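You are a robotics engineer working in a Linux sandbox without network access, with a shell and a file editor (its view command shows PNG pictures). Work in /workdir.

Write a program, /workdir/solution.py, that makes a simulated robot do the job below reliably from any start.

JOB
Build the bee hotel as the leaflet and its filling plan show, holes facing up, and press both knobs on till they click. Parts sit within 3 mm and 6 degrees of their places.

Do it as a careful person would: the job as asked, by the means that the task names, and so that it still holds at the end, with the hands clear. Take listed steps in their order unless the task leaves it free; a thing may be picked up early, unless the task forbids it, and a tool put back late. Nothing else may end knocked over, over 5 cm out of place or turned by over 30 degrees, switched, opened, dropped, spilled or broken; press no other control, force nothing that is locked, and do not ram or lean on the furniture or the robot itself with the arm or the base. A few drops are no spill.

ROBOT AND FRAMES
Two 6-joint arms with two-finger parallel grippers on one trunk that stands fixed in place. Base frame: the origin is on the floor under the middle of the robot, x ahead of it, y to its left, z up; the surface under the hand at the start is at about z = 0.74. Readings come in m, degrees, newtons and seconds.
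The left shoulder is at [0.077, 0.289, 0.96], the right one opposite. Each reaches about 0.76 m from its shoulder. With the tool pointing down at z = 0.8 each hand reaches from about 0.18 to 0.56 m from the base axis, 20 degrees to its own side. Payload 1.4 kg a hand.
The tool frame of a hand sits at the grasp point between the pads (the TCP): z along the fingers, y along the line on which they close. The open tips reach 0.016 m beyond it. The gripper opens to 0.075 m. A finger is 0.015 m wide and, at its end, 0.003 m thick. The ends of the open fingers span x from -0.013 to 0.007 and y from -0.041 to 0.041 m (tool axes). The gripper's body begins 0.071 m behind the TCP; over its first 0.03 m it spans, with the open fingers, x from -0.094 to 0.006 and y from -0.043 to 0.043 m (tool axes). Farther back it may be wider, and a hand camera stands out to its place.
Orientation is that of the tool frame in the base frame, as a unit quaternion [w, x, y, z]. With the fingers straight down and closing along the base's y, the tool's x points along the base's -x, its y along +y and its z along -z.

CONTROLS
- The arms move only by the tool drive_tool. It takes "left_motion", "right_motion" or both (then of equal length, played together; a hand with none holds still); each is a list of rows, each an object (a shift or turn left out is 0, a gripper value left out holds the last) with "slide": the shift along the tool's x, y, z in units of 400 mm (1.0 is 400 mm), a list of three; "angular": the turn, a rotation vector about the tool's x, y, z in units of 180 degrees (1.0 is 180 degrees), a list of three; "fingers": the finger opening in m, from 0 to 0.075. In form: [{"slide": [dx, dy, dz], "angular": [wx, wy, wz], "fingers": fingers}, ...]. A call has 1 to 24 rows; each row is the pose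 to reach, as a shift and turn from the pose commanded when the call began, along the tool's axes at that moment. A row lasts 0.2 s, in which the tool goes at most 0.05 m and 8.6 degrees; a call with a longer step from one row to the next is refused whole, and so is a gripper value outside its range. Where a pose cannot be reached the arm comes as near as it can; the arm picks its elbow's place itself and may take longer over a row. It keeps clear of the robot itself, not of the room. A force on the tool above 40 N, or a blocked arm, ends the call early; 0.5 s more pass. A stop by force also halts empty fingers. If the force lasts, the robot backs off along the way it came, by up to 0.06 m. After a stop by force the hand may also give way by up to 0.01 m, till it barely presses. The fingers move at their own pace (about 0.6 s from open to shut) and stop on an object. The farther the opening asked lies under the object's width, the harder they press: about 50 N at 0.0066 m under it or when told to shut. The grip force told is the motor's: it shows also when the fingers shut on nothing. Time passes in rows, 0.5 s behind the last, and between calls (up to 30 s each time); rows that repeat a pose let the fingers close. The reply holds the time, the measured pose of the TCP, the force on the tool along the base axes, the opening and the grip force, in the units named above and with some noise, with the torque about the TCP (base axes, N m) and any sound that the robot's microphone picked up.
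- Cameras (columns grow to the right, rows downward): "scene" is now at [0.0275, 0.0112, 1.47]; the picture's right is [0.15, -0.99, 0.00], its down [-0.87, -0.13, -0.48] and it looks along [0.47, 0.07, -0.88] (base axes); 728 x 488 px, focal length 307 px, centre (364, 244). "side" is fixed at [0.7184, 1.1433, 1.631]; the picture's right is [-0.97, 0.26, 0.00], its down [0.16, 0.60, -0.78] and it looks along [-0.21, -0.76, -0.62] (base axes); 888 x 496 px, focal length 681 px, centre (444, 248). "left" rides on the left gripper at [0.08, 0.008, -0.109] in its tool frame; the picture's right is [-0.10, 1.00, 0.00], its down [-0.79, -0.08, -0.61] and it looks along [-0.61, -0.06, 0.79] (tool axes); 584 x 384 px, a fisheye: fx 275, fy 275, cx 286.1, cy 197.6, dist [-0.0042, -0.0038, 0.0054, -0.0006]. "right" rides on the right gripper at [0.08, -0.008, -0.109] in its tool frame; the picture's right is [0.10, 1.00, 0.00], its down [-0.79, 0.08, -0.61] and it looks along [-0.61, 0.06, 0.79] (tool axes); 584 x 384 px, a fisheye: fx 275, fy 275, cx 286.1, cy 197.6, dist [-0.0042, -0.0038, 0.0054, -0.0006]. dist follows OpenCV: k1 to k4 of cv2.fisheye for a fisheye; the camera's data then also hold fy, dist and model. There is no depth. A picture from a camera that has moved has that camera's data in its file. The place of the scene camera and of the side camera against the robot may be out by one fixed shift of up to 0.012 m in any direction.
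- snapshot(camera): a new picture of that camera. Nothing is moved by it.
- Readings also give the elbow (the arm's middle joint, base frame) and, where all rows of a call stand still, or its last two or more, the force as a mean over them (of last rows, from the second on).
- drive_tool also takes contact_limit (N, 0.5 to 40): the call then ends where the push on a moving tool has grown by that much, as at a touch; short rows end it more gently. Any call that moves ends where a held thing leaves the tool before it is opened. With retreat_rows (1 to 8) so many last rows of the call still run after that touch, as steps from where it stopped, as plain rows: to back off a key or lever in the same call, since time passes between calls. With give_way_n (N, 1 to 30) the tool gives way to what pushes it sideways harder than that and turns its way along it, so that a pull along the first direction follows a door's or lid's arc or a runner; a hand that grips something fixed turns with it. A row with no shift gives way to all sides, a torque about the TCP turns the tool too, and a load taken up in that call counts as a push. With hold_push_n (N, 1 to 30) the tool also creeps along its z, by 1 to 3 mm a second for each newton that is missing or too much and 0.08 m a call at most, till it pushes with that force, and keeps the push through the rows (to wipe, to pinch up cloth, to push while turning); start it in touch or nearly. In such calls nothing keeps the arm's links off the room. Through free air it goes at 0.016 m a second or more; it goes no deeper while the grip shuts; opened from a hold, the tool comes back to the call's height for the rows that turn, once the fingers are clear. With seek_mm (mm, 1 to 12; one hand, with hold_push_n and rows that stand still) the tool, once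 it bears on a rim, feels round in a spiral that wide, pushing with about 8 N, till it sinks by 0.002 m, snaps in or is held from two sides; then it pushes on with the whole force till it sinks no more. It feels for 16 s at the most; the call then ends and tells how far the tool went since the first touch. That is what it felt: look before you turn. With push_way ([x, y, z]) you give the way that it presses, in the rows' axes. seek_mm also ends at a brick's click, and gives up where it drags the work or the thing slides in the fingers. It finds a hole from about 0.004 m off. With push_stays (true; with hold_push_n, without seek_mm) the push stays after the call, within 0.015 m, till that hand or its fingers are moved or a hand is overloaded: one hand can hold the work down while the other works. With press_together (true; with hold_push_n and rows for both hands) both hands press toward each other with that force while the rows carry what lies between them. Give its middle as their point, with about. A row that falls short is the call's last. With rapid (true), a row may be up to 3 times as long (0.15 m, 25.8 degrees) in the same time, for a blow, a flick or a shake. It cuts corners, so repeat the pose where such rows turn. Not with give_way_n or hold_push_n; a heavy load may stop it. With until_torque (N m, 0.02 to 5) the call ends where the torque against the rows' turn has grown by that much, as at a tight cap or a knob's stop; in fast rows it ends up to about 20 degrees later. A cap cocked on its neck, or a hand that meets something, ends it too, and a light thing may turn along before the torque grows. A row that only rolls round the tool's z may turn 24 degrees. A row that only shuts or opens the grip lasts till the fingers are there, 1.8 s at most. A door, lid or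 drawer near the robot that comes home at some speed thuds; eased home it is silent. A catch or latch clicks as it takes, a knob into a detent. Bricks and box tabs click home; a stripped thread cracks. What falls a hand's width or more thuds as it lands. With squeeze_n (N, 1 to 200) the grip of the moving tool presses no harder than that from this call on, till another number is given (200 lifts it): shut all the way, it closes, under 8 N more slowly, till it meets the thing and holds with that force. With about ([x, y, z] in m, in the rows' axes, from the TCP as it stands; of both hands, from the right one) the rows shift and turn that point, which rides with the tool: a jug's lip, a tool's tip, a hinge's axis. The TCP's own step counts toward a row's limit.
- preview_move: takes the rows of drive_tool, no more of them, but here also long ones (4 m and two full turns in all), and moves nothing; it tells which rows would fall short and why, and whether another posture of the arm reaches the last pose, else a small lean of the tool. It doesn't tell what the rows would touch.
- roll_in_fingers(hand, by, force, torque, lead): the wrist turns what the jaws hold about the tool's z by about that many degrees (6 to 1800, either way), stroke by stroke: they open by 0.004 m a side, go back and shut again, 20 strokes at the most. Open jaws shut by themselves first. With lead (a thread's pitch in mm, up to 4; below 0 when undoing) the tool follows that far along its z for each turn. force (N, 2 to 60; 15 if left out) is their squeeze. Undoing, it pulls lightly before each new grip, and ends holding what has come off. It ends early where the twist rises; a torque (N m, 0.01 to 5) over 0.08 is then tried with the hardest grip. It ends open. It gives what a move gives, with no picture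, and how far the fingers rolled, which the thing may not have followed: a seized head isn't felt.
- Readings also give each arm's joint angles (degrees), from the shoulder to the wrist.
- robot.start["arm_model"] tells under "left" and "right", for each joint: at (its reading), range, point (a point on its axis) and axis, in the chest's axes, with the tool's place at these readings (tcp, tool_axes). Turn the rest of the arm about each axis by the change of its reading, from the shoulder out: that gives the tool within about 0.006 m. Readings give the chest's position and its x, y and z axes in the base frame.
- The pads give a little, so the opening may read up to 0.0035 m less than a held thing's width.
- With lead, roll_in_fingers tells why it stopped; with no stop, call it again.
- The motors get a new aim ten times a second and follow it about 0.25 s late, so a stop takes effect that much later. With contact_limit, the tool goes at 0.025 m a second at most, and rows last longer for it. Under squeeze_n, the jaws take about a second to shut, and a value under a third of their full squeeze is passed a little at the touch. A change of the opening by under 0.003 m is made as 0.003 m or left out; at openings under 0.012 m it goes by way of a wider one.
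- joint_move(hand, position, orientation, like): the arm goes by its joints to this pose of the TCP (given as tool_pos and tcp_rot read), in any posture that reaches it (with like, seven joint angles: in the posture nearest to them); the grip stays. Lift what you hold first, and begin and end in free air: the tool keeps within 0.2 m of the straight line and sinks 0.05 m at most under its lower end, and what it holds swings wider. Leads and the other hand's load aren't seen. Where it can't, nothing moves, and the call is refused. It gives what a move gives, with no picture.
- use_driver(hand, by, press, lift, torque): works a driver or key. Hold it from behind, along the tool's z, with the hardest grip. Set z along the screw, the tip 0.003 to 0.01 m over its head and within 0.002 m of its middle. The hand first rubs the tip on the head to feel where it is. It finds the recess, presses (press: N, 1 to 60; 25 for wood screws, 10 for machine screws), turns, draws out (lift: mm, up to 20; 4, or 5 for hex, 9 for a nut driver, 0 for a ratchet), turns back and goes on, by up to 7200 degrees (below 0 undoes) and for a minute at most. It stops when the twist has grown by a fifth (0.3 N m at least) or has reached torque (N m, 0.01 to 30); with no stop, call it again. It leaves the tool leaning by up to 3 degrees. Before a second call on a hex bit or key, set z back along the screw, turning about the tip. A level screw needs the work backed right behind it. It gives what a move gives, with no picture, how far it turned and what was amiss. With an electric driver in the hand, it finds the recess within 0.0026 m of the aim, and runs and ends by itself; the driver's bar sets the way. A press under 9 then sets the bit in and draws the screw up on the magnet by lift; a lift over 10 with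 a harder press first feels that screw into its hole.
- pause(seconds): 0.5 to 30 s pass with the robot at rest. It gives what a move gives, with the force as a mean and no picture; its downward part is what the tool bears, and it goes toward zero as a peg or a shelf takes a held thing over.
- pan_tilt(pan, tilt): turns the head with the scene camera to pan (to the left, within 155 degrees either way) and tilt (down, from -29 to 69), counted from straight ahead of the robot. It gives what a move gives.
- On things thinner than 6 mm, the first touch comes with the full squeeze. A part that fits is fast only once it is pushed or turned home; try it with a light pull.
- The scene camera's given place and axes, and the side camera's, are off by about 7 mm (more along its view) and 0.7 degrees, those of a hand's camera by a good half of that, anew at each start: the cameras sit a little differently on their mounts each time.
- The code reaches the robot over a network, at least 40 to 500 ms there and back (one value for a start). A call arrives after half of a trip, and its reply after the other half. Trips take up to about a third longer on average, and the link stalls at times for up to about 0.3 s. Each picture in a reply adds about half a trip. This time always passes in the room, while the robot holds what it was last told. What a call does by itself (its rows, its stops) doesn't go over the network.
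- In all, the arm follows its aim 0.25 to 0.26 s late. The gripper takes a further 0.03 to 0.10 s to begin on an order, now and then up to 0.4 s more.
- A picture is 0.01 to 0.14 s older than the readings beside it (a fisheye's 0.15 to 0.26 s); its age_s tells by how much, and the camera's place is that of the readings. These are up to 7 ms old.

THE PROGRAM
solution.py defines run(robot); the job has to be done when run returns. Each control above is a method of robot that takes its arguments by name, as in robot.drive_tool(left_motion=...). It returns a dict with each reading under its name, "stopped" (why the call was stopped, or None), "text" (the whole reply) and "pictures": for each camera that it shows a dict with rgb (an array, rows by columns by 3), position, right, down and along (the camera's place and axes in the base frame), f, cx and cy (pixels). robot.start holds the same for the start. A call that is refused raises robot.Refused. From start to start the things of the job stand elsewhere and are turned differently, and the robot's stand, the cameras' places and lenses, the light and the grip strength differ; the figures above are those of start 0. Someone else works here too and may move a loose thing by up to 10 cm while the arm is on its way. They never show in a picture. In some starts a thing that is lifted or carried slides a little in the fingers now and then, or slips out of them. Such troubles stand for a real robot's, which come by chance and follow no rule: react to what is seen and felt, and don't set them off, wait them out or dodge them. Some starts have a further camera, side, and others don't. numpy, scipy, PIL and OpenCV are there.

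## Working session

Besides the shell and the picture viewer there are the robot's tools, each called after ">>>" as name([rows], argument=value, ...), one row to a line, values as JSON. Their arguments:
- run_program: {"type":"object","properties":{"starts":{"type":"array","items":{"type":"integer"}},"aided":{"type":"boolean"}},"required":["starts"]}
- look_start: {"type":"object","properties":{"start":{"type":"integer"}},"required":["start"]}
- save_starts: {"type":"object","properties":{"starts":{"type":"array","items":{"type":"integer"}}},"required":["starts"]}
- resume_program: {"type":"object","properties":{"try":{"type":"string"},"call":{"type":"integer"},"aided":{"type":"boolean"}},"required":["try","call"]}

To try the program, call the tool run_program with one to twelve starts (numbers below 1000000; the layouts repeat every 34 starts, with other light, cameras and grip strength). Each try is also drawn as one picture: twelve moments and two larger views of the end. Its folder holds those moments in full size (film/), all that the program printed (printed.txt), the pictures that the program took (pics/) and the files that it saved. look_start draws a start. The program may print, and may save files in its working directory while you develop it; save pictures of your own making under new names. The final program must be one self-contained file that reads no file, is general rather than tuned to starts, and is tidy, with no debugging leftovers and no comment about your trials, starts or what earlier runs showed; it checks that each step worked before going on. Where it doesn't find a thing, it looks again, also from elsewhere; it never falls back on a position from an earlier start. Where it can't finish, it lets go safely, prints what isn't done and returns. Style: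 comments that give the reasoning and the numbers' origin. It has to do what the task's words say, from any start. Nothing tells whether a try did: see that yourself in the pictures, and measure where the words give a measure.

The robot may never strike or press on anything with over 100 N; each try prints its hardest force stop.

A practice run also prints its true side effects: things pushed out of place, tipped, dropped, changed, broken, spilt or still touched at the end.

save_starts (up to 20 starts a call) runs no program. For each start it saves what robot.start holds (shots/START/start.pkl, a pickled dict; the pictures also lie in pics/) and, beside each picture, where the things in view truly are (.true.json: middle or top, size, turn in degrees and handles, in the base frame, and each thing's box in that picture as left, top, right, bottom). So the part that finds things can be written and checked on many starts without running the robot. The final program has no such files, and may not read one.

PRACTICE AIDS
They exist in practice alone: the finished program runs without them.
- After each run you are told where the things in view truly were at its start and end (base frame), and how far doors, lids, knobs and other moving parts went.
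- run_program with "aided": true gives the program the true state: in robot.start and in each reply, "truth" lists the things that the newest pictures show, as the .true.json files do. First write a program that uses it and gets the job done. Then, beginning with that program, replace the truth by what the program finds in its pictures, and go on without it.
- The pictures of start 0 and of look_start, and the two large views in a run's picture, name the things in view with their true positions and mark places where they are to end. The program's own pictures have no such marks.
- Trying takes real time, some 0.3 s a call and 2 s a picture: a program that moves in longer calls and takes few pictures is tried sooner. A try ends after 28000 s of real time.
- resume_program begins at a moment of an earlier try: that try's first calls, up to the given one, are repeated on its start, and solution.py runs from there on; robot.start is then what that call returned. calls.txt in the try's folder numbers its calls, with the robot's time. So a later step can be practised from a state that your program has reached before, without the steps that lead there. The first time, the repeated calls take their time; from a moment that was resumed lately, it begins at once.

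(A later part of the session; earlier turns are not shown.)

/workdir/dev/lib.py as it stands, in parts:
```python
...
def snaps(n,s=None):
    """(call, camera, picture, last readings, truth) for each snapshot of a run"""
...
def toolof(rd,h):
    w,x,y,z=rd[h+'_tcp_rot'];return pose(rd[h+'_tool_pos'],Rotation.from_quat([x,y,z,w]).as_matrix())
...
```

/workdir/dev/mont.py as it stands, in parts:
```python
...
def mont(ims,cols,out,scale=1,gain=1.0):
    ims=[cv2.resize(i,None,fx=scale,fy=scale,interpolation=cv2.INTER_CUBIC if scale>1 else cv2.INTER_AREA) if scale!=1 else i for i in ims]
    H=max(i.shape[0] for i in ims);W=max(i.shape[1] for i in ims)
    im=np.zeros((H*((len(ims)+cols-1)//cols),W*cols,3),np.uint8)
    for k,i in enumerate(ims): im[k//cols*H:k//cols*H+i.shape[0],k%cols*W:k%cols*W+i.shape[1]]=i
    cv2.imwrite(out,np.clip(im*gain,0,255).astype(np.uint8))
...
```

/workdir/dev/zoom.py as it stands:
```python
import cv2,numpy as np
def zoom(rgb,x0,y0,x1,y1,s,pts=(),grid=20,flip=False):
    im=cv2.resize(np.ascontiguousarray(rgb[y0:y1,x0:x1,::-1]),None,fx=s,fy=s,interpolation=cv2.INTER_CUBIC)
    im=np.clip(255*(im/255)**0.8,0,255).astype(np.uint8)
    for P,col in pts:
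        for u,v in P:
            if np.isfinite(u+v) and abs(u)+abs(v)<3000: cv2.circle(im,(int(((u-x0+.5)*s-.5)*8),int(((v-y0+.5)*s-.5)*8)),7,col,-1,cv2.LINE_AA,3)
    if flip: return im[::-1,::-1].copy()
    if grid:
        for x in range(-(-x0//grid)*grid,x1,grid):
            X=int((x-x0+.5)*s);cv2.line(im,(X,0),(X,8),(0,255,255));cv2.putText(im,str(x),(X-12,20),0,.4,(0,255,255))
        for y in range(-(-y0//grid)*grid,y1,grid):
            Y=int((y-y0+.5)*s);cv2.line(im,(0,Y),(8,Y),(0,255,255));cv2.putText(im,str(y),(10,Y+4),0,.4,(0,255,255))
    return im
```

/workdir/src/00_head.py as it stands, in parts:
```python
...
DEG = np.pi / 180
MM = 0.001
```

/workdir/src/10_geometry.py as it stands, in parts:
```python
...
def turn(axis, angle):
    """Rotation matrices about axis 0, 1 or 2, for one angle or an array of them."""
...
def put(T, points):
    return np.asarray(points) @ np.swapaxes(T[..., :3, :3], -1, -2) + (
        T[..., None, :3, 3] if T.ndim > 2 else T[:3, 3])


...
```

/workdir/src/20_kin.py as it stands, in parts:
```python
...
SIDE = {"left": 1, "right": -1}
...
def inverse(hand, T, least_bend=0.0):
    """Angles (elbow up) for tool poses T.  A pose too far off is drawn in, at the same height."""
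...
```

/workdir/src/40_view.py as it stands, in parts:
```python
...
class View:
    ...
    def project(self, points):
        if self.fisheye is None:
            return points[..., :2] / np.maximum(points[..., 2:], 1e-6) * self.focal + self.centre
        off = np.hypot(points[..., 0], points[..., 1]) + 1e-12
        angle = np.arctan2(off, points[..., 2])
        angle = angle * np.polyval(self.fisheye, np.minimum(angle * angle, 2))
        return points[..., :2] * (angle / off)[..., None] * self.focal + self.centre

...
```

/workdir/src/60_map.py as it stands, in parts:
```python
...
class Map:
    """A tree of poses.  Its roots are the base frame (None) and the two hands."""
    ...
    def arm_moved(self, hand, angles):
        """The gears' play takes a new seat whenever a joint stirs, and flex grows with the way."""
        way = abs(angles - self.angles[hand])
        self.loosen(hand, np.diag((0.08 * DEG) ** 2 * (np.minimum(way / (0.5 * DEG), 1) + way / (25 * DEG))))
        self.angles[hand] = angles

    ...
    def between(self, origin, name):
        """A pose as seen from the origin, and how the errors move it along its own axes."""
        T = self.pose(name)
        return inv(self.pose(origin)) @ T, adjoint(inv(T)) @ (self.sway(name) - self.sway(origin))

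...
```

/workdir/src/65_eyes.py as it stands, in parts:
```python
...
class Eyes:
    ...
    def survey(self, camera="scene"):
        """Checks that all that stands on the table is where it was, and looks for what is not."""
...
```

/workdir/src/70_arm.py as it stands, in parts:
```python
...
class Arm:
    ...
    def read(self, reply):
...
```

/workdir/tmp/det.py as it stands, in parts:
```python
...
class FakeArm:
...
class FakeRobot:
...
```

```bash
cd /workdir && cat src/90_build.py; cat dev/rec.py dev/opt.py dev/mk.sh dev/ed.py dev/show.py dev/replay.py dev/fits.py
```

```text
# ---------------------------------------------------------------------------------------------
# The job.
# ---------------------------------------------------------------------------------------------

# The filling plan: its first row lies under the roof, its first column at the house's +y side.
FILLING_PLAN = [["log", "reeds", "block"], ["reeds", "log", "reeds"], ["block", "clay", "block"]]
ACROSS = turn(2, 90 * DEG)
PARK = {hand: np.array([100 * s, -10, 5, -10, 0, 0]) * DEG for hand, s in SIDE.items()}     # off the table


class Seat:
    """A place for a part: its pose on a holder, and how far over it the part first meets anything."""

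    def __init__(self, kind, T, entry, holder="house"):
        self.kind, self.pose, self.entry, self.holder, self.part = kind, T, entry, holder, None


def leaflet_steps():
    def cells(*kinds):
        return [Seat(kind, pose([(1 - row) * CELL_PITCH, (1 - column) * CELL_PITCH, FLOOR]), RIM - FLOOR)
                for row, line_of_kinds in enumerate(FILLING_PLAN)
                for column, kind in enumerate(line_of_kinds) if kind in kinds]
    return {
        "long dividers": [Seat("long", pose([s * CELL_PITCH / 2, 0, FLOOR], ACROSS), RIM - FLOOR) for s in (1, -1)],
        "short dividers": [Seat("short", pose([0, s * CELL_PITCH / 2, FLOOR]), RIM - FLOOR) for s in (1, -1)],
        "clay and drilled blocks": cells("clay", "block"), "logs": cells("log"), "reed bundles": cells("reeds"),
        "bird guard": [Seat("guard", pose([0, 0, POST_TOP - 1.5 * MM], ACROSS), PEG_TOP - POST_TOP)],
        "knobs": [Seat("knob", pose([0, s * PEG_OUT, POST_TOP + 11.2 * MM]), 13 * MM) for s in (1, -1)],
    }


def leaning(keys):
    """Poses from rows of: shift in mm (x, y, z), lean of the top toward x and toward y, and yaw."""
    keys = np.asarray(keys, float)
    x, y, yaw = np.moveaxis(keys[..., 3:] * DEG, -1, 0)
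    return pose(keys[..., :3] * MM, turn(2, yaw) @ turn(1, x) @ turn(0, -y))


def entry_keys(seat, corner):
    """The way into a seat.  The gaps are no wider than the arm's errors, so a part goes in leaning:
    its lowest corner dips well inside the opening, is swept into the opening's corner, and the
    part is stood up as it sinks.  Heights count from where it would meet the rim."""
    if seat.kind == "long":
        keys = [(-3, -3, 12, 2, 14), (-3, -3, 0, 2, 14), (4, -2, -0.5, 2, 14), (4, -1, -4, 0.5, 14),
                (2, 3.5, -7, 0, 11), (0, 1.5, -16, 0, 0)]
    elif seat.kind == "short":
        keys = [(-3, 0, 12, 3, 0), (-3, 0, -1, 3, 0), (4, 0, -3, 3, 0), (2, 0, -12, 0, 0), (0, 0, -20, 0, 0)]
    elif seat.kind in ("guard", "knob"):
        keys = [(0, 0, 10, 0, 0), (0, 0, -5, 0, 0)]
    else:
        dip = 0.5 if seat.kind in ("block", "clay") else -1.5
        keys = [(-3.5, -3.5, 14, 7, 7), (-3.5, -3.5, dip, 7, 7), (4, 4, dip - 3, 7, 7), (3, 3, -10, 4, 4),
                (1, 1, -20, 0, 0)]
    if DBG.get("straight"): keys = [(0, 0, 10, 0, 0), (0, 0, -16 if seat.entry > .03 else -5, 0, 0)]  #dbg
    return np.c_[np.array(keys) * [*corner, 1, *corner] + [0, 0, seat.entry / MM, 0, 0], np.zeros(len(keys))]


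class Builder:
    def __init__(self, robot):
        self.robot, self.world = robot, Map()
        self.arms = {hand: Arm(robot, hand, self.world) for hand in SIDE}
        self.eyes = Eyes(robot, self.world, self.arms)
        self.steps = leaflet_steps()

    # -- Moves in free air

    def travel(self, arm, angles, opening=None):
        held = self.eyes.held_by(arm.hand)
        load = np.vstack([TIPS] + [put(self.world.local[name], part_points(name)) for name in held])
        zero = self.world.zero[arm.hand]
        way = travel(arm.hand, arm.angles + zero, angles + zero, self.eyes.bodies(held), load) - zero
        return arm.follow(way[1:], opening=opening)

    def glide(self, arm, tool, top=FAST, opening=None):
        """Straight to a tool pose nearby."""
        start = arm.tool
        return arm.follow(arm.angles_for(np.array([blend(start, tool, t) for t in np.linspace(0, 1, 9)[1:]])),
                          top, opening)

    def park(self, arm):
        self.travel(arm, PARK[arm.hand])
        if not arm.in_step:
            arm.synchronise()

    def calibrate(self, arm):
        """One look at its own fingers and at the house takes out most of an arm's errors."""
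        house = self.world.pose("house")[:3, 3]
        way = (house - arm_base(arm.hand)) * [1, 1, 0]
        at = arm_base(arm.hand) + unit(way) * np.clip(np.linalg.norm(way) - 0.08, 0.3, 0.45)
        self.travel(arm, arm.angles_for(pose(at, tool_turned(np.arctan2(way[1], way[0]), 20 * DEG))), 0.075)
        view = self.eyes.picture(arm.hand)
        self.eyes.measure_fingers(view, arm.hand)
        self.eyes.measure(view, "house")
        self.eyes.measure_around(view)
        self.park(arm)

    # -- Choosing

    def place_of(self, seat):
        return self.world.pose(seat.holder) @ seat.pose

    def taking(self, hand, part, grips):
        return rate(hand, part, self.world.pose(part), grips, self.eyes.bodies([part]), TAKE_GAP, 25 * MM)

    def leaving(self, hand, part, seat, grips):
        return rate(hand, part, self.place_of(seat), grips, self.eyes.bodies([part]), LEAVE_GAP, seat.entry + 8 * MM)

    def choose(self, seats):
        """Shares the loose parts out among the seats, and gives the best pair with its hand and pitch."""
        kinds = [seat.kind for seat in seats]
        parts = [name for name in self.eyes.known if kind_of(name) in kinds and self.world.parent[name] != "house"]
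        takes = {part: np.array([merit(self.taking(hand, part, grips_for(part))).max(1) for hand in SIDE])
                 for part in parts}
        leaves = {seat: np.array([merit(self.leaving(hand, seat.kind, seat, grips_for(seat.kind))).max(1)
                                  for hand in SIDE]) for seat in seats}
        both = {(part, seat): np.minimum(takes[part], leaves[seat]) + 0.1 * (takes[part] + leaves[seat])
                for part in parts for seat in seats if kind_of(part) == seat.kind}
        sharings = [[pair for pair in zip(parts, order) if pair in both] for order in itertools.permutations(seats)]
        pairs = max(sharings, key=lambda pairs: sum(100 + max(both[pair].max(), -10) for pair in pairs))
        part, seat = max(pairs, key=lambda pair: both[pair].max())
        hand, pitch = np.unravel_index(both[part, seat].argmax(), both[part, seat].shape)
        note("choose", part=part, hand=hand, pitch=PITCHES[pitch] / DEG, take=takes[part][hand, pitch], leave=leaves[seat][hand, pitch])  #dbg
        return part, seat, self.arms[list(SIDE)[hand]], pitch

    # -- Taking

    def sight(self, arm, part):
        view = self.eyes.picture(arm.hand)
        if self.world.parent[part] == "rack":
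            seen = self.eyes.measure(view, "rack", on_table("rack", 8, 4)) and self.eyes.measure(view, part)
        else:
            seen = self.eyes.measure(view, part, on_table(part, 10, 20 if is_small(part) else 5))
        if seen:
            self.eyes.measure_around(view)
        return seen

    def take(self, arm, part, pitch):
        width, _, weight = GRIPPING[kind_of(part)]
        grips = grips_for(part)[pitch]
        grip = grips[self.taking(arm.hand, part, grips).argmax()]
        self.travel(arm, arm.angles_for(way_out(self.world.pose(part) @ grip)[-1]), width + 2 * TAKE_GAP)
        if not self.sight(arm, part):
            return False
        self.glide(arm, backed_off(self.world.pose(part) @ grip, 36 * MM))
        if not self.sight(arm, part):
            return False
        self.glide(arm, self.world.pose(part) @ grip, SLOW)
        arm.grip(0)
        note("grip", part=part, width=arm.width / MM, off=self.off(inv(grip) @ self.world.between(part, arm.hand)[0]))  #dbg
        if abs(arm.width - width) > 5 * MM:
            return False
        # The pads have centred the part and squared it up; along them it stays as it was met.
        missed = motion_of(self.world.between(arm.hand, part)[0] @ grip) * [1, 0, 1, 0, 1, 0]
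        self.world.add(part, arm.hand, motion(missed) @ inv(grip), self.slide(grip, 2, 2))
        arm.weight = weight
        lift = way_up(arm.tool, self.world.pose(part)[2, 3])
        return arm.follow(arm.angles_for(lift[1:]), 0.4)

    @staticmethod
    def slide(grip, shift, angle):
        """The doubt of a part that may slide and swivel between the pads."""
        return adjoint(grip) @ spread((shift, 0.4, shift), (0.4, angle, 0.4)) @ adjoint(grip).T

    def off(self, T):  #dbg
        return (motion_of(T) / np.r_[[MM] * 3, [DEG] * 3]).round(1)  #dbg

    # -- Putting in

    def sight_held(self, arm, part, seat):
        view = self.eyes.picture(arm.hand)
        slide = self.slide(inv(self.world.local[part]), 5, 6)
        return self.eyes.measure(view, part, slide) and self.eyes.measure(view, "house", on_table("house", 8, 4))

    def deliver(self, arm, part, seat):
        turns = symmetries(part)
        spin = turns[self.leaving(arm.hand, part, seat, turns @ inv(self.world.local[part])).argmax()]

        def tools(keys):
            return self.place_of(seat) @ leaning(keys) @ spin @ inv(self.world.local[part])

        def height():
            note("at", part=part, off=self.off(inv(self.place_of(seat)) @ self.world.pose(part) @ inv(spin)), force=arm.reply[arm.hand + "_wrist_force"])  #dbg
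            return (self.world.pose(part)[2, 3] - self.place_of(seat)[2, 3]) / MM

        def lead_through(keys, top, force=0.0):
            steps = np.vstack([np.linspace(a, b, 6)[1:] for a, b in zip(keys, keys[1:])])
            return arm.follow(arm.angles_for(tools(steps)), top, force=-force * UP, touching=True)

        above = way_up(tools(np.zeros(6)), self.place_of(seat)[2, 3])[-1]
        self.travel(arm, arm.angles_for(above))
        if not self.sight_held(arm, part, seat):
            return False

        def room(keys):
            T = tools(keys)
            width = GRIPPING[seat.kind][0]
            return min(slack(inverse(arm.hand, T)).min() / DEG, hand_clearance(self.eyes.bodies([part]), T, width).min() / MM)

        ways = sorted((entry_keys(seat, corner) for corner in itertools.product((1, -1), repeat=2)), key=room, reverse=True)
        for keys in ways[:3]:
            self.glide(arm, tools(keys[0]), 0.5)
            self.sight_held(arm, part, seat)
            height()
            lead_through(keys, 0.05)
            last, stuck = keys[-1], 0
            while stuck < 3:
                z = height()
                if z < 2.5 or seat.kind == "knob" and z < seat.entry / MM - 2:
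                    break
                if z < last[2] + 4:
                    deeper = np.array([0, 0, max(z - 24, -4), 0, 0, 0])
                    lead_through([last, deeper], SLOW)
                    last, stuck = deeper, 0
                else:
                    stuck += 1
                    angle = np.linspace(0, 4 * np.pi, 17)
                    size = (2 + 1.5 * stuck) * np.minimum(1, np.minimum(angle, angle[::-1]))
                    ring_keys = np.c_[size * np.cos(angle), size * np.sin(angle), z - 7 + 0 * angle, 0 * angle, 0 * angle,
                                      0.3 * size * np.sin(1.5 * angle)]
                    note("wiggle", n=stuck)  #dbg
                    lead_through([last, *ring_keys], 0.08)
                    last = ring_keys[-1]
            self.world.loosen("house", spread((1, 1, 0), (0, 0, 0.5)))
            if stuck < 3:
                break
            lead_through([last, [0, 0, seat.entry / MM + 10, 0, 0, 0]], SLOW)
        else:
            return False
        if seat.kind == "knob":
            for force in (10, 20, 30):
                lead_through([last, [0, 0, 0, 0, 0, 0]], 0.03, force)
                height()
            lead_through([last, [0, 0, height(), 0, 0, 0]], 0.03)
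        self.sight_held(arm, part, seat)
        height()
        arm.weight = 0.0
        arm.grip(arm.width + 2 * LEAVE_GAP + 1.5 * MM)
        self.world.add(part, "house", seat.pose @ spin, spread((1, 1, 1), (1, 1, 1)))
        arm.follow(arm.angles_for(way_out(arm.tool)[1:]), 0.4)
        view = self.eyes.picture(arm.hand)
        self.eyes.measure(view, "house", on_table("house", 8, 4))
        self.eyes.measure(view, part, spread((2, 2, 10), 3))
        note("placed", part=part, off=self.off(inv(seat.pose @ spin) @ self.world.local[part]))  #dbg
        seat.part = part
        return True

    def build(self):
        for arm in self.arms.values():
            self.park(arm)
        self.eyes.turn_head(0, 60)
        self.eyes.survey()
        for arm in self.arms.values():
            self.calibrate(arm)
        for title, seats in self.steps.items():
            for _ in range(len(seats) + 3):
                empty = [seat for seat in seats if not seat.part]
                if not empty:
                    break
                missing = self.eyes.survey()
                part, seat, arm, pitch = self.choose(empty)
                if self.take(arm, part, pitch):
                    if not self.deliver(arm, part, seat):
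                        print("could not put in", part)
                        return
                else:
                    print("could not take", part)
                    arm.grip(max(arm.opening, GRIPPING[kind_of(part)][0] + 2 * TAKE_GAP))
                    arm.follow(arm.angles_for(way_out(arm.tool)[1:]), 0.4)
                self.park(arm)
                if DBG.get("until") == title and all(seat.part for seat in seats): return  #dbg


def run(robot):
    Builder(robot).build()


# ---- development only: records every call for offline replay
import pickle as _pk, traceback as _tb, time as _tm
_REC = None
def note(tag, **kw):
    if _REC is not None: _REC.log.append(dict(name='note', tag_=tag, kw=kw))
def note_fit(eyes, view, name, fit, lw):
    note('fit', name=name, match=round(float(fit.match), 2), n=fit.samples, lw=bool(np.ndim(lw)), pic=_REC.npic,
         _px=getattr(fit, 'pixels', np.zeros((0, 2))).astype(np.float32), _on=getattr(fit, 'on_edge', None), _pose=fit.pose, _cam=view.camera)
class _Rec:
    def __init__(s, robot):
        s.r = robot; s.start = robot.start; s.Refused = robot.Refused; s.log = []; s.npic = 0; s.add('start', {}, robot.start); s.t0=_tm.time()
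    def add(s, name, kw, rep):
        d = dict(rep); d['pictures'] = {c: {k: v for k, v in p.items() if k != 'rgb'} for c, p in rep.get('pictures', {}).items()}
        s.npic += name == 'snapshot'
        s.log.append(dict(name=name, kw=kw, rep=d, wall=_tm.time()))
    def __getattr__(s, name):
        f = getattr(s.r, name)
        def call(**kw):
            try: rep = f(**kw)
            except s.Refused as e:
                s.log.append(dict(name=name, kw=kw, refused=str(e))); raise
            s.add(name, kw, rep); return rep
        return call
_run = run
def run(robot):
    global _REC
    _REC = rec = _Rec(robot)
    _setup(robot)
    try: _run(rec)
    except Exception:
        note('EXC', text=_tb.format_exc()); raise
    finally:
        _pk.dump(rec.log, open('log.pkl', 'wb'))
DBG = {}
def _setup(robot):
    pass
#!/bin/bash
# mk.sh [extra dev files]: builds solution.py with the recorder
cd /workdir; cat src/*.py "$@" dev/opt.py dev/rec.py > solution.py; python3 -c "import ast;ast.parse(open('solution.py').read())"
import os
os.chdir('/workdir')
def sub(f,a,b,c=1):
    f=[x for x in os.listdir('src') if x.startswith(str(f))][0];f='src/'+f
    s=open(f).read(); assert a in s,(f,a); open(f,'w').write(s.replace(a,b,c))
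def between(f,a,b,new):
    f=[x for x in os.listdir('src') if x.startswith(str(f))][0];f='src/'+f
    s=open(f).read(); i=s.index(a); j=s.index(b,i) if b else len(s); open(f,'w').write(s[:i]+new+s[j:])
# show.py RUN START [from] [to] [tags]: the notes of a try
import sys,pickle,glob,numpy as np
np.set_printoptions(precision=1,suppress=True,linewidth=200)
def fmt(v):
    if isinstance(v,float): return f'{v:.1f}'
    if isinstance(v,(np.ndarray,list)) and np.ndim(v)==1: return '['+' '.join(f'{x:.1f}' for x in v)+']'
    return str(v)
def lines(n,s,skip=()):
    L=pickle.load(open(glob.glob(f'/workdir/runs/{n:03d}_start{s}')[0]+'/log.pkl','rb'));call=0;out=[];pic=None
    for e in L[1:]:
        if e['name']!='note':
            call+=1
            if 'refused' in e: out.append(f"{call} REFUSED {e['refused'][:200]}")
            elif e['rep'].get('sound'): out.append(f"{call} sound {e['rep']['sound']}")
            continue
        k=e['kw']
        if e['tag_'] in skip: continue
        if e['tag_']=='fit':
            t=f"{k['name'].replace(' ','')}:{k['match']:.2f}"+('*' if k['lw'] else '')
            if pic==k['pic'] and out: out[-1]+=' '+t
            else: out.append(f"{call} p{k['pic']}{k['_cam'][0]} {t}")
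            pic=k['pic']
        else: pic=None;out.append(f"{call} {e['tag_']} "+' '.join(fmt(v) if a in('part','off','text') else f'{a}={fmt(v)}' for a,v in k.items() if a[0]!='_'))
    return out
if __name__=='__main__':
    a=sys.argv;lo=int(a[3]) if len(a)>3 else 0;hi=int(a[4]) if len(a)>4 else 10**6
    for l in lines(int(a[1]),a[2],a[5].split(',') if len(a)>5 else ()):
        if lo<=int(l.split()[0])<=hi: print(l)
# replay.py RUN START: runs the current sources against a recorded try, as far as the calls agree
exec(open('/workdir/dev/lib.py').read())
class Diverged(Exception): pass
class Replay:
    class Refused(Exception): pass
    def __init__(s,n,st,strict=True):
        s.L=[e for e in logof(n,st) if e['name']!='note'];s.start=s.L[0]['rep'];s.i=0;s.strict=strict;s.npic=0
        s.F=sorted((f for f in glob.glob(rundir(n,st)+'/pics/*.png') if not os.path.basename(f).startswith('000')),key=lambda f:int(os.path.basename(f).split('_')[0]))
    def __getattr__(s,name):
        def call(**kw):
            s.i+=1
            if s.i>=len(s.L): raise Diverged('end of log')
            e=s.L[s.i]
            if e['name']!=name: raise Diverged(f'call {s.i}: {name} instead of {e["name"]}')
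            if 'refused' in e: raise s.Refused(e['refused'])
            rep=dict(e['rep'])
            if name=='snapshot':
                rep['pictures']={c:dict(p,rgb=cv2.imread(s.F[s.npic])[...,::-1].copy()) for c,p in rep['pictures'].items()};s.npic+=1
            return rep
        return call
NOTES=[];DBG={}
def note(tag,**kw): NOTES.append((tag,kw))
def note_fit(eyes,view,name,fit,lw): NOTES.append(('fit',dict(name=name,fit=fit,view=view,lw=lw)))
if __name__=='__main__':
    R=Replay(int(sys.argv[1]),sys.argv[2])
    try: run(R)
    except Diverged as e: print('diverged',e)
    print(' '.join(f"{k['name']}:{k['fit'].match:.2f}" for t,k in NOTES[-30:] if t=='fit'))
# fits.py RUN START "[pics]" cols scale : pictures with their fits -> tmp/a.png
exec(open('/workdir/dev/lib.py').read())
a=sys.argv;L=logof(int(a[1]),a[2]);F=sorted((f for f in glob.glob(rundir(int(a[1]),a[2])+'/pics/*.png') if not os.path.basename(f).startswith('000')),key=lambda f:int(os.path.basename(f).split('_')[0]))
ims=[];sc=float(a[5]) if len(a)>5 else 1;raw=len(a)>6
for p in eval(a[3]):
    im=cv2.imread(F[p-1]);im=np.clip(255*(im/255)**.75,0,255).astype(np.uint8);im=cv2.resize(im,None,fx=sc,fy=sc,interpolation=cv2.INTER_CUBIC);t=str(p)
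    for e in L:
        if e['name']=='note' and e['tag_']=='fit' and e['kw']['pic']==p and e['kw']['_on'] is not None and not raw:
            k=e['kw'];t+=f" {k['name'][:3]}{k['match']}"
            for (x,y),on in zip((k['_px']+.5)*sc,k['_on']): cv2.circle(im,(int(x),int(y)),1,(0,255,0) if on else (0,0,255),-1)
    if 'scene' not in F[p-1]: im=im[::-1,::-1].copy()
    cv2.putText(im,t,(2,16),0,.5,(0,255,255),1);ims.append(im)
mont(ims,int(a[4]),'/workdir/tmp/a.png')
```

```bash
cd /workdir && cat dev/lib.py; cat tmp/roof.py; cat tmp/plan.py; cat tmp/det.py; ls runs
```

```text
# dev helpers on top of the src modules
import glob,pickle,json,time,sys,os
for _f in sorted(glob.glob('/workdir/src/*.py')): exec(compile(open(_f).read(),_f,'exec'))
exec(open('/workdir/dev/zoom.py').read())
sys.path.insert(0,'/workdir/dev'); from mont import mont
from scipy.spatial import cKDTree
np.set_printoptions(precision=4,suppress=True,linewidth=170)
def rundir(n,s=None): return glob.glob(f'/workdir/runs/{n:03d}_start{"*" if s is None else s}')[0]
def logof(n,s=None): return pickle.load(open(rundir(n,s)+'/log.pkl','rb'))
def truth(s):
    th={}
    for f in glob.glob(f'/workdir/shots/{s}/pics/*.true.json'):
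        for t in json.load(open(f))['things']: th[(t['name'],tuple(t['centre']))]=t
    return list(th.values())
def shot(s): return pickle.load(open(f'/workdir/shots/{s}/start.pkl','rb'))
def snaps(n,s=None):
    """(call, camera, picture, last readings, truth) for each snapshot of a run"""
    L=logof(n,s);d=rundir(n,s);out=[]
    if 'tag' in L[0]:
        for i,e in enumerate(L):
            if 'left_width' in e: rd=e
            if i and e['pics']:
                for c,p in e['pics'].items(): out.append((i,c,p,rd,e.get('truth')))
        return out
    F=sorted((f for f in glob.glob(d+'/pics/*.png') if not os.path.basename(f).startswith('000')),key=lambda f:int(os.path.basename(f).split('_')[0]))
    for i,e in enumerate(L):
        if 'rep' not in e: continue
        if 'left_width' in e['rep']: rd=e['rep']
        if e['name']=='snapshot':
            for c,p in e['rep']['pictures'].items():
                f=F.pop(0) if F else None
                if f and c in f: out.append((i,c,dict(p,rgb=cv2.imread(f)[...,::-1].copy()),rd,e['rep'].get('truth')))
    return out
def toolof(rd,h):
    w,x,y,z=rd[h+'_tcp_rot'];return pose(rd[h+'_tool_pos'],Rotation.from_quat([x,y,z,w]).as_matrix())
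def tpose(t): return pose([t['centre'][0],t['centre'][1],t['foot_top_z'][0]],turn(2,t.get('yaw',0)*DEG))
def over(view,fits,s=1.5,crop=None,flip=True):
    P=[(f.pixels[f.on_edge],(0,255,0)) for f in fits if hasattr(f,'pixels')]+[(f.pixels[~f.on_edge],(0,0,255)) for f in fits if hasattr(f,'pixels')]
    H,W=view.usable.shape;b=(0,0,W,H)
    if crop:
        px=np.vstack([p for p,_ in P]);c=(px.min(0)+px.max(0))/2;r=np.ptp(px,axis=0).max()/2+8;s=crop/2/r
        b=(max(0,int(c[0]-r)),max(0,int(c[1]-r)),min(W,int(c[0]+r)),min(H,int(c[1]+r)))
    return zoom(np.clip(view.image,0,255).astype(np.uint8),*b,s,P,0,flip and view.fisheye is not None)
def bundle(build,P,views,free,plan=(3,3,2,2,1.5,1,1,1),prior=2.):
    """views: [[(view,arg,screens)],T,T0,C]; build(P,arg)->Shape; parameters in mm"""
    P=dict(P);P0=dict(P);n=len(free)
    for sig in plan:
        H=np.eye(n)/prior**2;b=np.array([P0[k]-P[k] for k in free])/prior**2;st=[];qs=[];cache={}
        for grp,T,T0,C in views:
            W0=np.linalg.inv(C);A=W0.copy();B=np.zeros((6,n));a=W0@motion_of(inv(T)@T0)
            for view,arg,scr in grp:
                if arg not in cache: cache[arg]=[build(P,arg)]+[build({**P,k:P[k]+0.01},arg) for k in free]
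                M=cache[arg];X,D=view.showing(M[0],T,scr)
                if len(X)<8: continue
                uv,nn,J=view.linearised(T,X,D);J=(nn[:,None]@J)[:,0];r,g=view.nearest_edges(uv,nn,sig);w=g**2/(g**2+36)/(1+(r/(0.8*sig))**2)**2
                qs.append(np.mean((abs(r)<1)&(g>4)));K=[]
                for m in M[1:]:
                    Y=m.outline(inv(T)[:3,3])[0];d,i=cKDTree(Y).query(X);K.append(((Y[i]-X)*J[:,:3]).sum(1)/0.01*(d<1e-4))
                K=np.array(K).T;A+=J.T@(J*w[:,None]);B+=J.T@(K*w[:,None]);a+=J.T@(w*r);H+=K.T@(K*w[:,None]);b+=K.T@(w*r)
            Ai=np.linalg.inv(A);H-=B.T@Ai@B;b-=B.T@Ai@a;st.append((Ai,a,B))
        d=np.linalg.solve(H,b)
        for k,x in zip(free,d):P[k]+=x
        for v,s in zip(views,st): v[1]=v[1]@motion(s[0]@(s[1]-s[2]@d))
    sd=np.sqrt(np.diag(np.linalg.inv(H)))
    print('q %.3f'%np.mean(qs),' '.join(f'{k}={P[k]:.2f}({s:.2f})' for k,s in zip(free,sd)))
    return P
def kindof(n): return [k for a,k in (('log','log'),('drill','block'),('clay','clay'),('reed','reeds'),('guard','guard'),('long','long'),('short','short'),('knob','knob')) if a in n][0]
exec(open('/workdir/dev/replay.py').read().split("if __name__")[0])
REC=[]
def note_fit(eyes,view,name,fit,lw):
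    if name in eyes.known and view.camera!='scene camera' and fit.match>.55: REC.append((name,view,fit.pose,eyes.screens(view,(name,)),eyes.world.parent[name],len(eyes.held_by('house'))))
for s in (35,38):
    try: run(Replay(12,s))
    except Exception as e: print(repr(e))
H=[r for r in REC if r[0]=='house'];H=[r for r in H if r[5]<=4]
def house(P,arg):
    solids=[s for s in SHAPES['house'].solids if s.stuff not in('roof','gable')]
    a=P['ang']*DEG;d=np.array([-np.sin(a),np.cos(a)]);n=np.array([np.cos(a),np.sin(a)])
    solids.append(prism([(95,-(P['xi']+.5-95)/np.tan(a)),(P['xi']+.5,0),(95,(P['xi']+.5-95)/np.tan(a))],0,P['g'],'gable'))
    for s in (1,-1):
        i=np.array([P['xi'],0]);o=np.array([P['xi']+P['t']/np.cos(a),0]);e=i+d*P['len']
        solids.append(prism([p*[1,s] for p in (i-d*.5,e,e+n*P['t'],o-d*.5)],0,P['h'],'roof'))
    slot=[(P['s0'],-P['sw'],P['g']),(P['s1'],-P['sw'],P['g']),(P['s1'],P['sw'],P['g']),(P['s0'],P['sw'],P['g'])]
    return Shape(solids,[line(slot[i-1],slot[i]) for i in range(4)],SHAPES['house'].turned)
C=spread(2,1)
for P in (dict(xi=156,t=8,ang=32,len=128,h=76,g=64.5,s0=107,s1=136.7,sw=2.8),):
    V=[[[(r[1],0,r[3])],r[2].copy(),r[2],C] for r in H]
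    P=bundle(house,P,V,list(P),plan=(4,4,3,3,2,2,1.5,1,1,1),prior=4)
S=house(P,0);fs=[(r[1],Fit(r[1],S,v[1],C,r[3])) for r,v in zip(H,V)];print([round(f.match,2) for _,f in fs]);print([(s.corners[::2,:2]/MM).round(1) for s in S.solids[-3:-1]])
mont([over(v,[f],1.3) for v,f in fs[1:30:5]],2,'tmp/a.png')
pickle.dump([r for r in REC if kind_of(r[0]) in('guard','reeds')],open('tmp/rec.pkl','wb'))
exec(open('/workdir/dev/lib.py').read())
W=pickle.load(open('tmp/layouts.pkl','rb'))
P=CELL_PITCH
G={'long 1':pose([.029,0,FLOOR],turn(2,np.pi/2)),'long 2':pose([-.029,0,FLOOR],turn(2,np.pi/2)),'short 1':pose([0,.029,FLOOR]),'short 2':pose([0,-.029,FLOOR]),
'clay':pose([-P,0,FLOOR]),'block 1':pose([-P,P,FLOOR]),'block 2':pose([-P,-P,FLOOR]),'block 3':pose([P,-P,FLOOR]),'log 1':pose([P,P,FLOOR]),'log 2':pose([0,0,FLOOR]),
'reeds 1':pose([P,0,FLOOR]),'reeds 2':pose([0,P,FLOOR]),'reeds 3':pose([0,-P,FLOOR]),'guard':pose([0,0,POST_TOP-.0015],turn(2,np.pi/2)),'knob 1':pose([0,PEG_OUT,.1157]),'knob 2':pose([0,-PEG_OUT,.1157])}
for s,L in W.items():
    L=dict(L);out=[];t0=time.time()
    for n,g in G.items():
        bodies=[(SHAPES[kind_of(m)],T) for m,T in L.items() if m!=n];goal=L['house']@g;gr=grips_for(n);res=[]
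        for h in SIDE:
            a=merit(rate(h,n,L[n],gr,bodies,TAKE_GAP,.025)).max(1);b=merit(rate(h,n,goal,gr,bodies,LEAVE_GAP,.07 if g[2,3]<.05 else .025)).max(1)
            m=np.minimum(a,b);res.append((m.max(),h,PITCHES[m.argmax()]/DEG,a.max(),b.max()))
        m,h,p,_,_=max(res)
        out.append(f'{n[:2]}:{h[0]}{p:.0f}/{m:.0f}' if m>2 else f'{n[:2]}:[{max(r[3] for r in res):.0f},{max(r[4] for r in res):.0f}]');L[n]=goal
    print(s,'%.0fs'%(time.time()-t0),L['house'][:2,3].round(2),' '.join(out))
exec(open('/workdir/dev/lib.py').read())
class FakeArm:
    def __init__(s,w,h): s.width=.075;s.w=w;s.h=h
    tool=property(lambda s:s.w.pose(s.h))
class FakeRobot:
    def snapshot(s,camera): return {'pictures':{camera:s.p}}
def note_fit(e,view,name,fit,lw):
    OUT.append(f'{name[:2]}{fit.match:.2f}'+(f'/{lw:.2f}' if np.ndim(lw)==0 and lw else '*' if np.ndim(lw) else ''));FITS.append(fit);VIEW[:]=[view]
def errs(e,th):
    r=[]
    for n in e.known:
        tt=[t for t in th if kindof(t['name'])==kind_of(n)]
        if tt:
            T=e.world.pose(n);t=min(tt,key=lambda t:np.hypot(*(np.array(t['centre'][:2])-T[:2,3])))
            r.append(f"{n[:2]}{np.hypot(*(np.array(t['centre'][:2])-T[:2,3]))*1000:.0f}"+(f"/{wrap(yaw_of(T)-t['yaw']*DEG,2*np.pi/SYMMETRY[kind_of(n)])/DEG:.0f}" if SYMMETRY[kind_of(n)]<24 else ''))
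    return ' '.join(r)
if __name__=='__main__':
  ims=[];VIEW=[];W={}
  for n,ss in ((9,[2,3,5,9,22,23,25]),(10,[34,35,36,38,39,42,44,45])):
    for s in ss:
        w=Map();R=FakeRobot();e=Eyes(R,w,{h:FakeArm(w,h) for h in SIDE});th=truth(s%34);OUT=[];FITS=[]
        sn=snaps(n,s)
        def at(x):
            R.p=x[2]
            for h in SIDE: w.arm_moved(h,inverse(h,toolof(x[3],h)))
        at([x for x in sn if x[1]=='scene'][0]);t0=time.time();miss=e.survey();t1=time.time()
        print(s,'%.1fs'%(t1-t0),miss,' '.join(OUT));print('   ',errs(e,th));OUT=[]
        miss=e.survey();print('    again %.1fs'%(time.time()-t1),miss,' '.join(OUT))
        if n==10:
            for x in sn:
                if x[1] in SIDE:
                    OUT=[];FITS=[];at(x);v=e.picture(x[1]);e.measure_fingers(v,x[1]);e.measure(v,'house');e.measure_around(v);print('   ',x[1],' '.join(OUT),(w.zero[x[1]]/DEG).round(1));ims.append(over(v,FITS,1))
            print('   ',errs(e,th))
        W[s]={n:w.pose(n) for n in e.known}
  pickle.dump(W,open('tmp/layouts.pkl','wb'))
  mont(ims[:12],3,'tmp/a.png',1)
002_start1
004_start16
005_start16
006_start16
007_start16
008_start16
009_start2
009_start22
009_start23
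009_start25
009_start26
009_start3
009_start5
009_start9
010_start34
010_start35
010_start36
010_start37
010_start38
010_start39
010_start40
010_start41
010_start42
010_start43
010_start44
010_start45
011_start35
011_start38
012_start35
012_start38
```

View /workdir/start0/pics/000_scene.png

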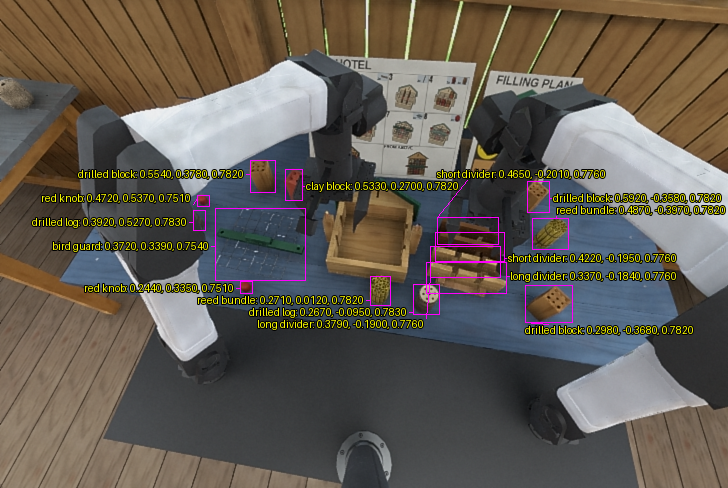

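```bash
cd /workdir && cat > tmp/cards.py <<'EOF'
exec(open('/workdir/tmp/det.py').read().split("if __name__")[0])
ims=[];VIEW=[]
for n,ss in ((9,[2,3,5,9,22,23,25]),(10,[34,35,36,37,38,39,40,41,42,43,44,45])):
    for s in ss:
        w=Map();R=FakeRobot();e=Eyes(R,w,{h:FakeArm(w,h) for h in SIDE});OUT=[];FITS=[]
        try: x=[x for x in snaps(n,s) if x[1]=='scene'][0]
        except Exception as ex: print(s,ex);continue
        R.p=x[2]
        for h in SIDE: w.arm_moved(h,inverse(h,toolof(x[3],h)))
        miss=e.survey();v=VIEW[0]
        a,u=np.meshgrid(np.linspace(110,-110,165),np.linspace(297,0,222))
        P=np.stack([0*a,a,u],-1)*MM@turn(1,30*DEG).T
        px=v.project(put(w.between('scene camera','plan')[0],P.reshape(-1,3))).reshape(a.shape+(2,)).astype(np.float32)
        im=cv2.remap(x[2]['rgb'],px,None,cv2.INTER_CUBIC)[...,::-1].copy();cv2.putText(im,str(s),(2,216),0,.5,(0,0,255),1);ims.append(im)
mont(ims,6,'tmp/a.png',1)
EOF
python3 tmp/cards.py
```

```text
37 list index out of range
40 list index out of range
41 list index out of range
43 list index out of range
```

View /workdir/tmp/a.png

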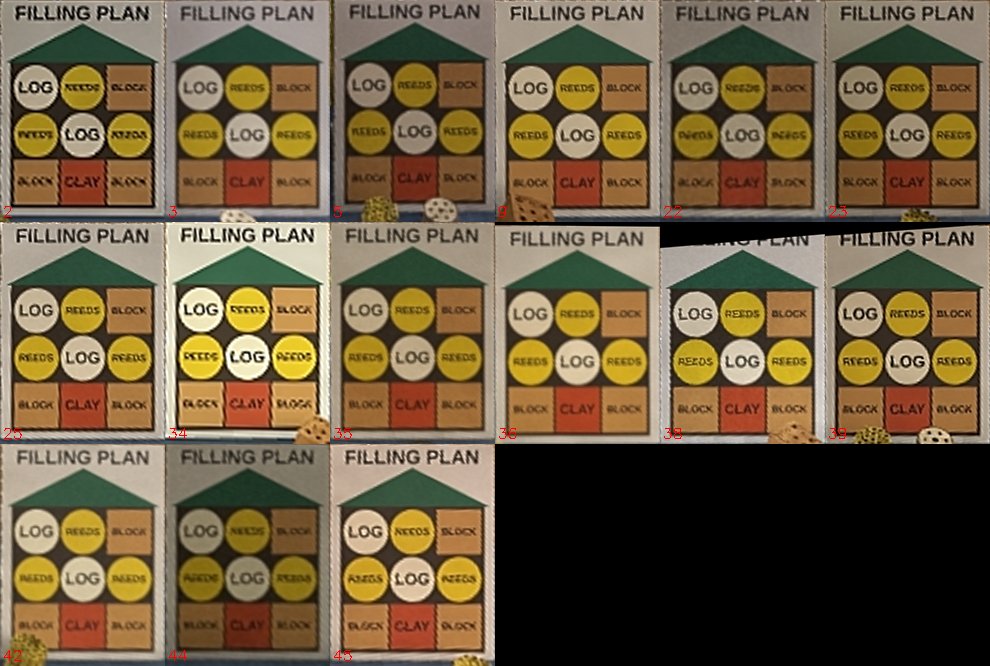

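```bash
cd /workdir && df -h . | tail -1; python3 dev/show.py 12 38 255 400 at,placed | cut -c1-170; python3 - <<'EOF'
import pickle,numpy as np
L=pickle.load(open('/workdir/runs/012_start38/log.pkl','rb'))
E=[e for e in L if 'wall' in e]
import collections
d=collections.defaultdict(list)
for a,b in zip(E,E[1:]): d[(a['name'],b['name'])].append(b['wall']-a['wall'])
for k,v in d.items(): print(k,len(v),round(sum(v)),round(np.median(v),2))
EOF
```

```text
/dev/vda        252G  2.2G   79G   3% /
255 p72l log2:1.00 house:0.81
258 p73l house:0.88 log2:1.00
261 choose reeds 1 hand=1 pitch=24.0 take=13.7 leave=9.3
263 p75r reeds1:0.79
265 p76r reeds1:0.75
267 grip reeds 1 width=42.2 [1.8 -1.5 1.9 0.1 0.3 0.2]
271 p77r reeds1:0.63 house:0.58
273 p78r reeds1:0.68 house:0.64
279 p79r reeds1:0.61 house:0.59
282 p80r house:0.65 reeds1:0.64
285 choose reeds 2 hand=1 pitch=15.0 take=14.0 leave=6.1
288 p82r reeds2:0.75
290 p83r reeds2:0.71
292 grip reeds 2 width=42.6 [0.4 0.5 3.3 -0.0 0.2 0.0]
295 p84r reeds2:0.69* house:0.69
297 p85r reeds2:0.65 house:0.58
303 p86r reeds2:0.85 house:0.66
306 p87r house:0.61 reeds2:0.60
309 choose reeds 3 hand=1 pitch=32.0 take=13.5 leave=5.9
312 p89r reeds3:0.80
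314 p90r reeds3:0.78
316 grip reeds 3 width=42.2 [2.9 1.0 1.4 -0.4 0.5 0.3]
319 p91r reeds3:0.66 house:0.78
321 p92r reeds3:0.63 house:0.75
326 p93r reeds3:0.63 house:0.89
329 p94r house:0.82 reeds3:0.77
332 choose guard hand=0 pitch=15.0 take=14.0 leave=14.0
335 p96l guard:0.84
337 p97l guard:0.79
339 grip guard width=15.2 [0.1 -0.7 1.0 0.2 -0.1 -0.1]
342 p98l guard:0.76 house:0.62
344 p99l guard:0.76 house:0.65
347 p100l guard:0.68 house:0.62
350 p101l house:0.62 guard:0.84*
353 choose knob 1 hand=0 pitch=15.0 take=14.0 leave=13.8
356 p103l knob1:1.00
358 p104l knob1:1.00
360 grip knob 1 width=22.8 [0.6 -1.8 0.9 0.2 0.3 -0.1]
363 p105l knob1:0.85 house:0.70
365 p106l knob1:1.00 house:0.73
370 REFUSED row 1 steps farther than a row can; nothing moved
370 EXC Traceback (most recent call last):
  File "solution.py", line 1479, in run
    try: _run(rec)
         ~~~~^^^^^
  File "solution.py", line 1445, in run
    Builder(robot).build()
    ~~~~~~~~~~~~~~~~~~~~^^
  File "solution.py", line 1433, in build
    if not self.deliver(arm, part, seat):
           ~~~~~~~~~~~~^^^^^^^^^^^^^^^^^
  File "solution.py", line 1404, in deliver
    lead_through([last, [0, 0, height(), 0, 0, 0]], 0.03)
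    ~~~~~~~~~~~~^^^^^^^^^^^^^^^^^^^^^^^^^^^^^^^^^^^^^^^^^
  File "solution.py", line 1358, in lead_through
    return arm.follow(arm.angles_for(tools(steps)), top, force=-force * UP, touching=True)
           ~~~~~~~~~~^^^^^^^^^^^^^^^^^^^^^^^^^^^^^^^^^^^^^^^^^^^^^^^^^^^^^^^^^^^^^^^^^^^^^
  File "solution.py", line 1029, in follow
    return self.send(aims, opening)
           ~~~~~~~~~^^^^^^^^^^^^^^^
  File "solution.py", line 1039, in send
    self.read(self.robot.drive_tool(**{self.hand + "_motion": rows}))
              ~~~~~~~~~~~~~~~~~~~~~^^^^^^^^^^^^^^^^^^^^^^^^^^^^^^^^^
  File "solution.py", line 1469, in call
    try: rep = f(**kw)
               ~^^^^^^
           ~~~~~~~~~~~~^^
Refused: row 1 steps farther than a row can; nothing moved

('start', 'drive_tool') 1 2 1.79
('drive_tool', 'drive_tool') 152 271 1.49
('drive_tool', 'joint_move') 2 1 0.26
('joint_move', 'drive_tool') 1 2 1.66
('joint_move', 'pan_tilt') 1 0 0.31
('pan_tilt', 'snapshot') 1 1 0.82
('snapshot', 'drive_tool') 106 289 2.52
('drive_tool', 'snapshot') 105 103 0.96
```

```bash
cd /workdir && python3 dev/fits.py 12 38 "[76,78,85,92,99,106]" 2 1.3
```

```text
(no output)
```

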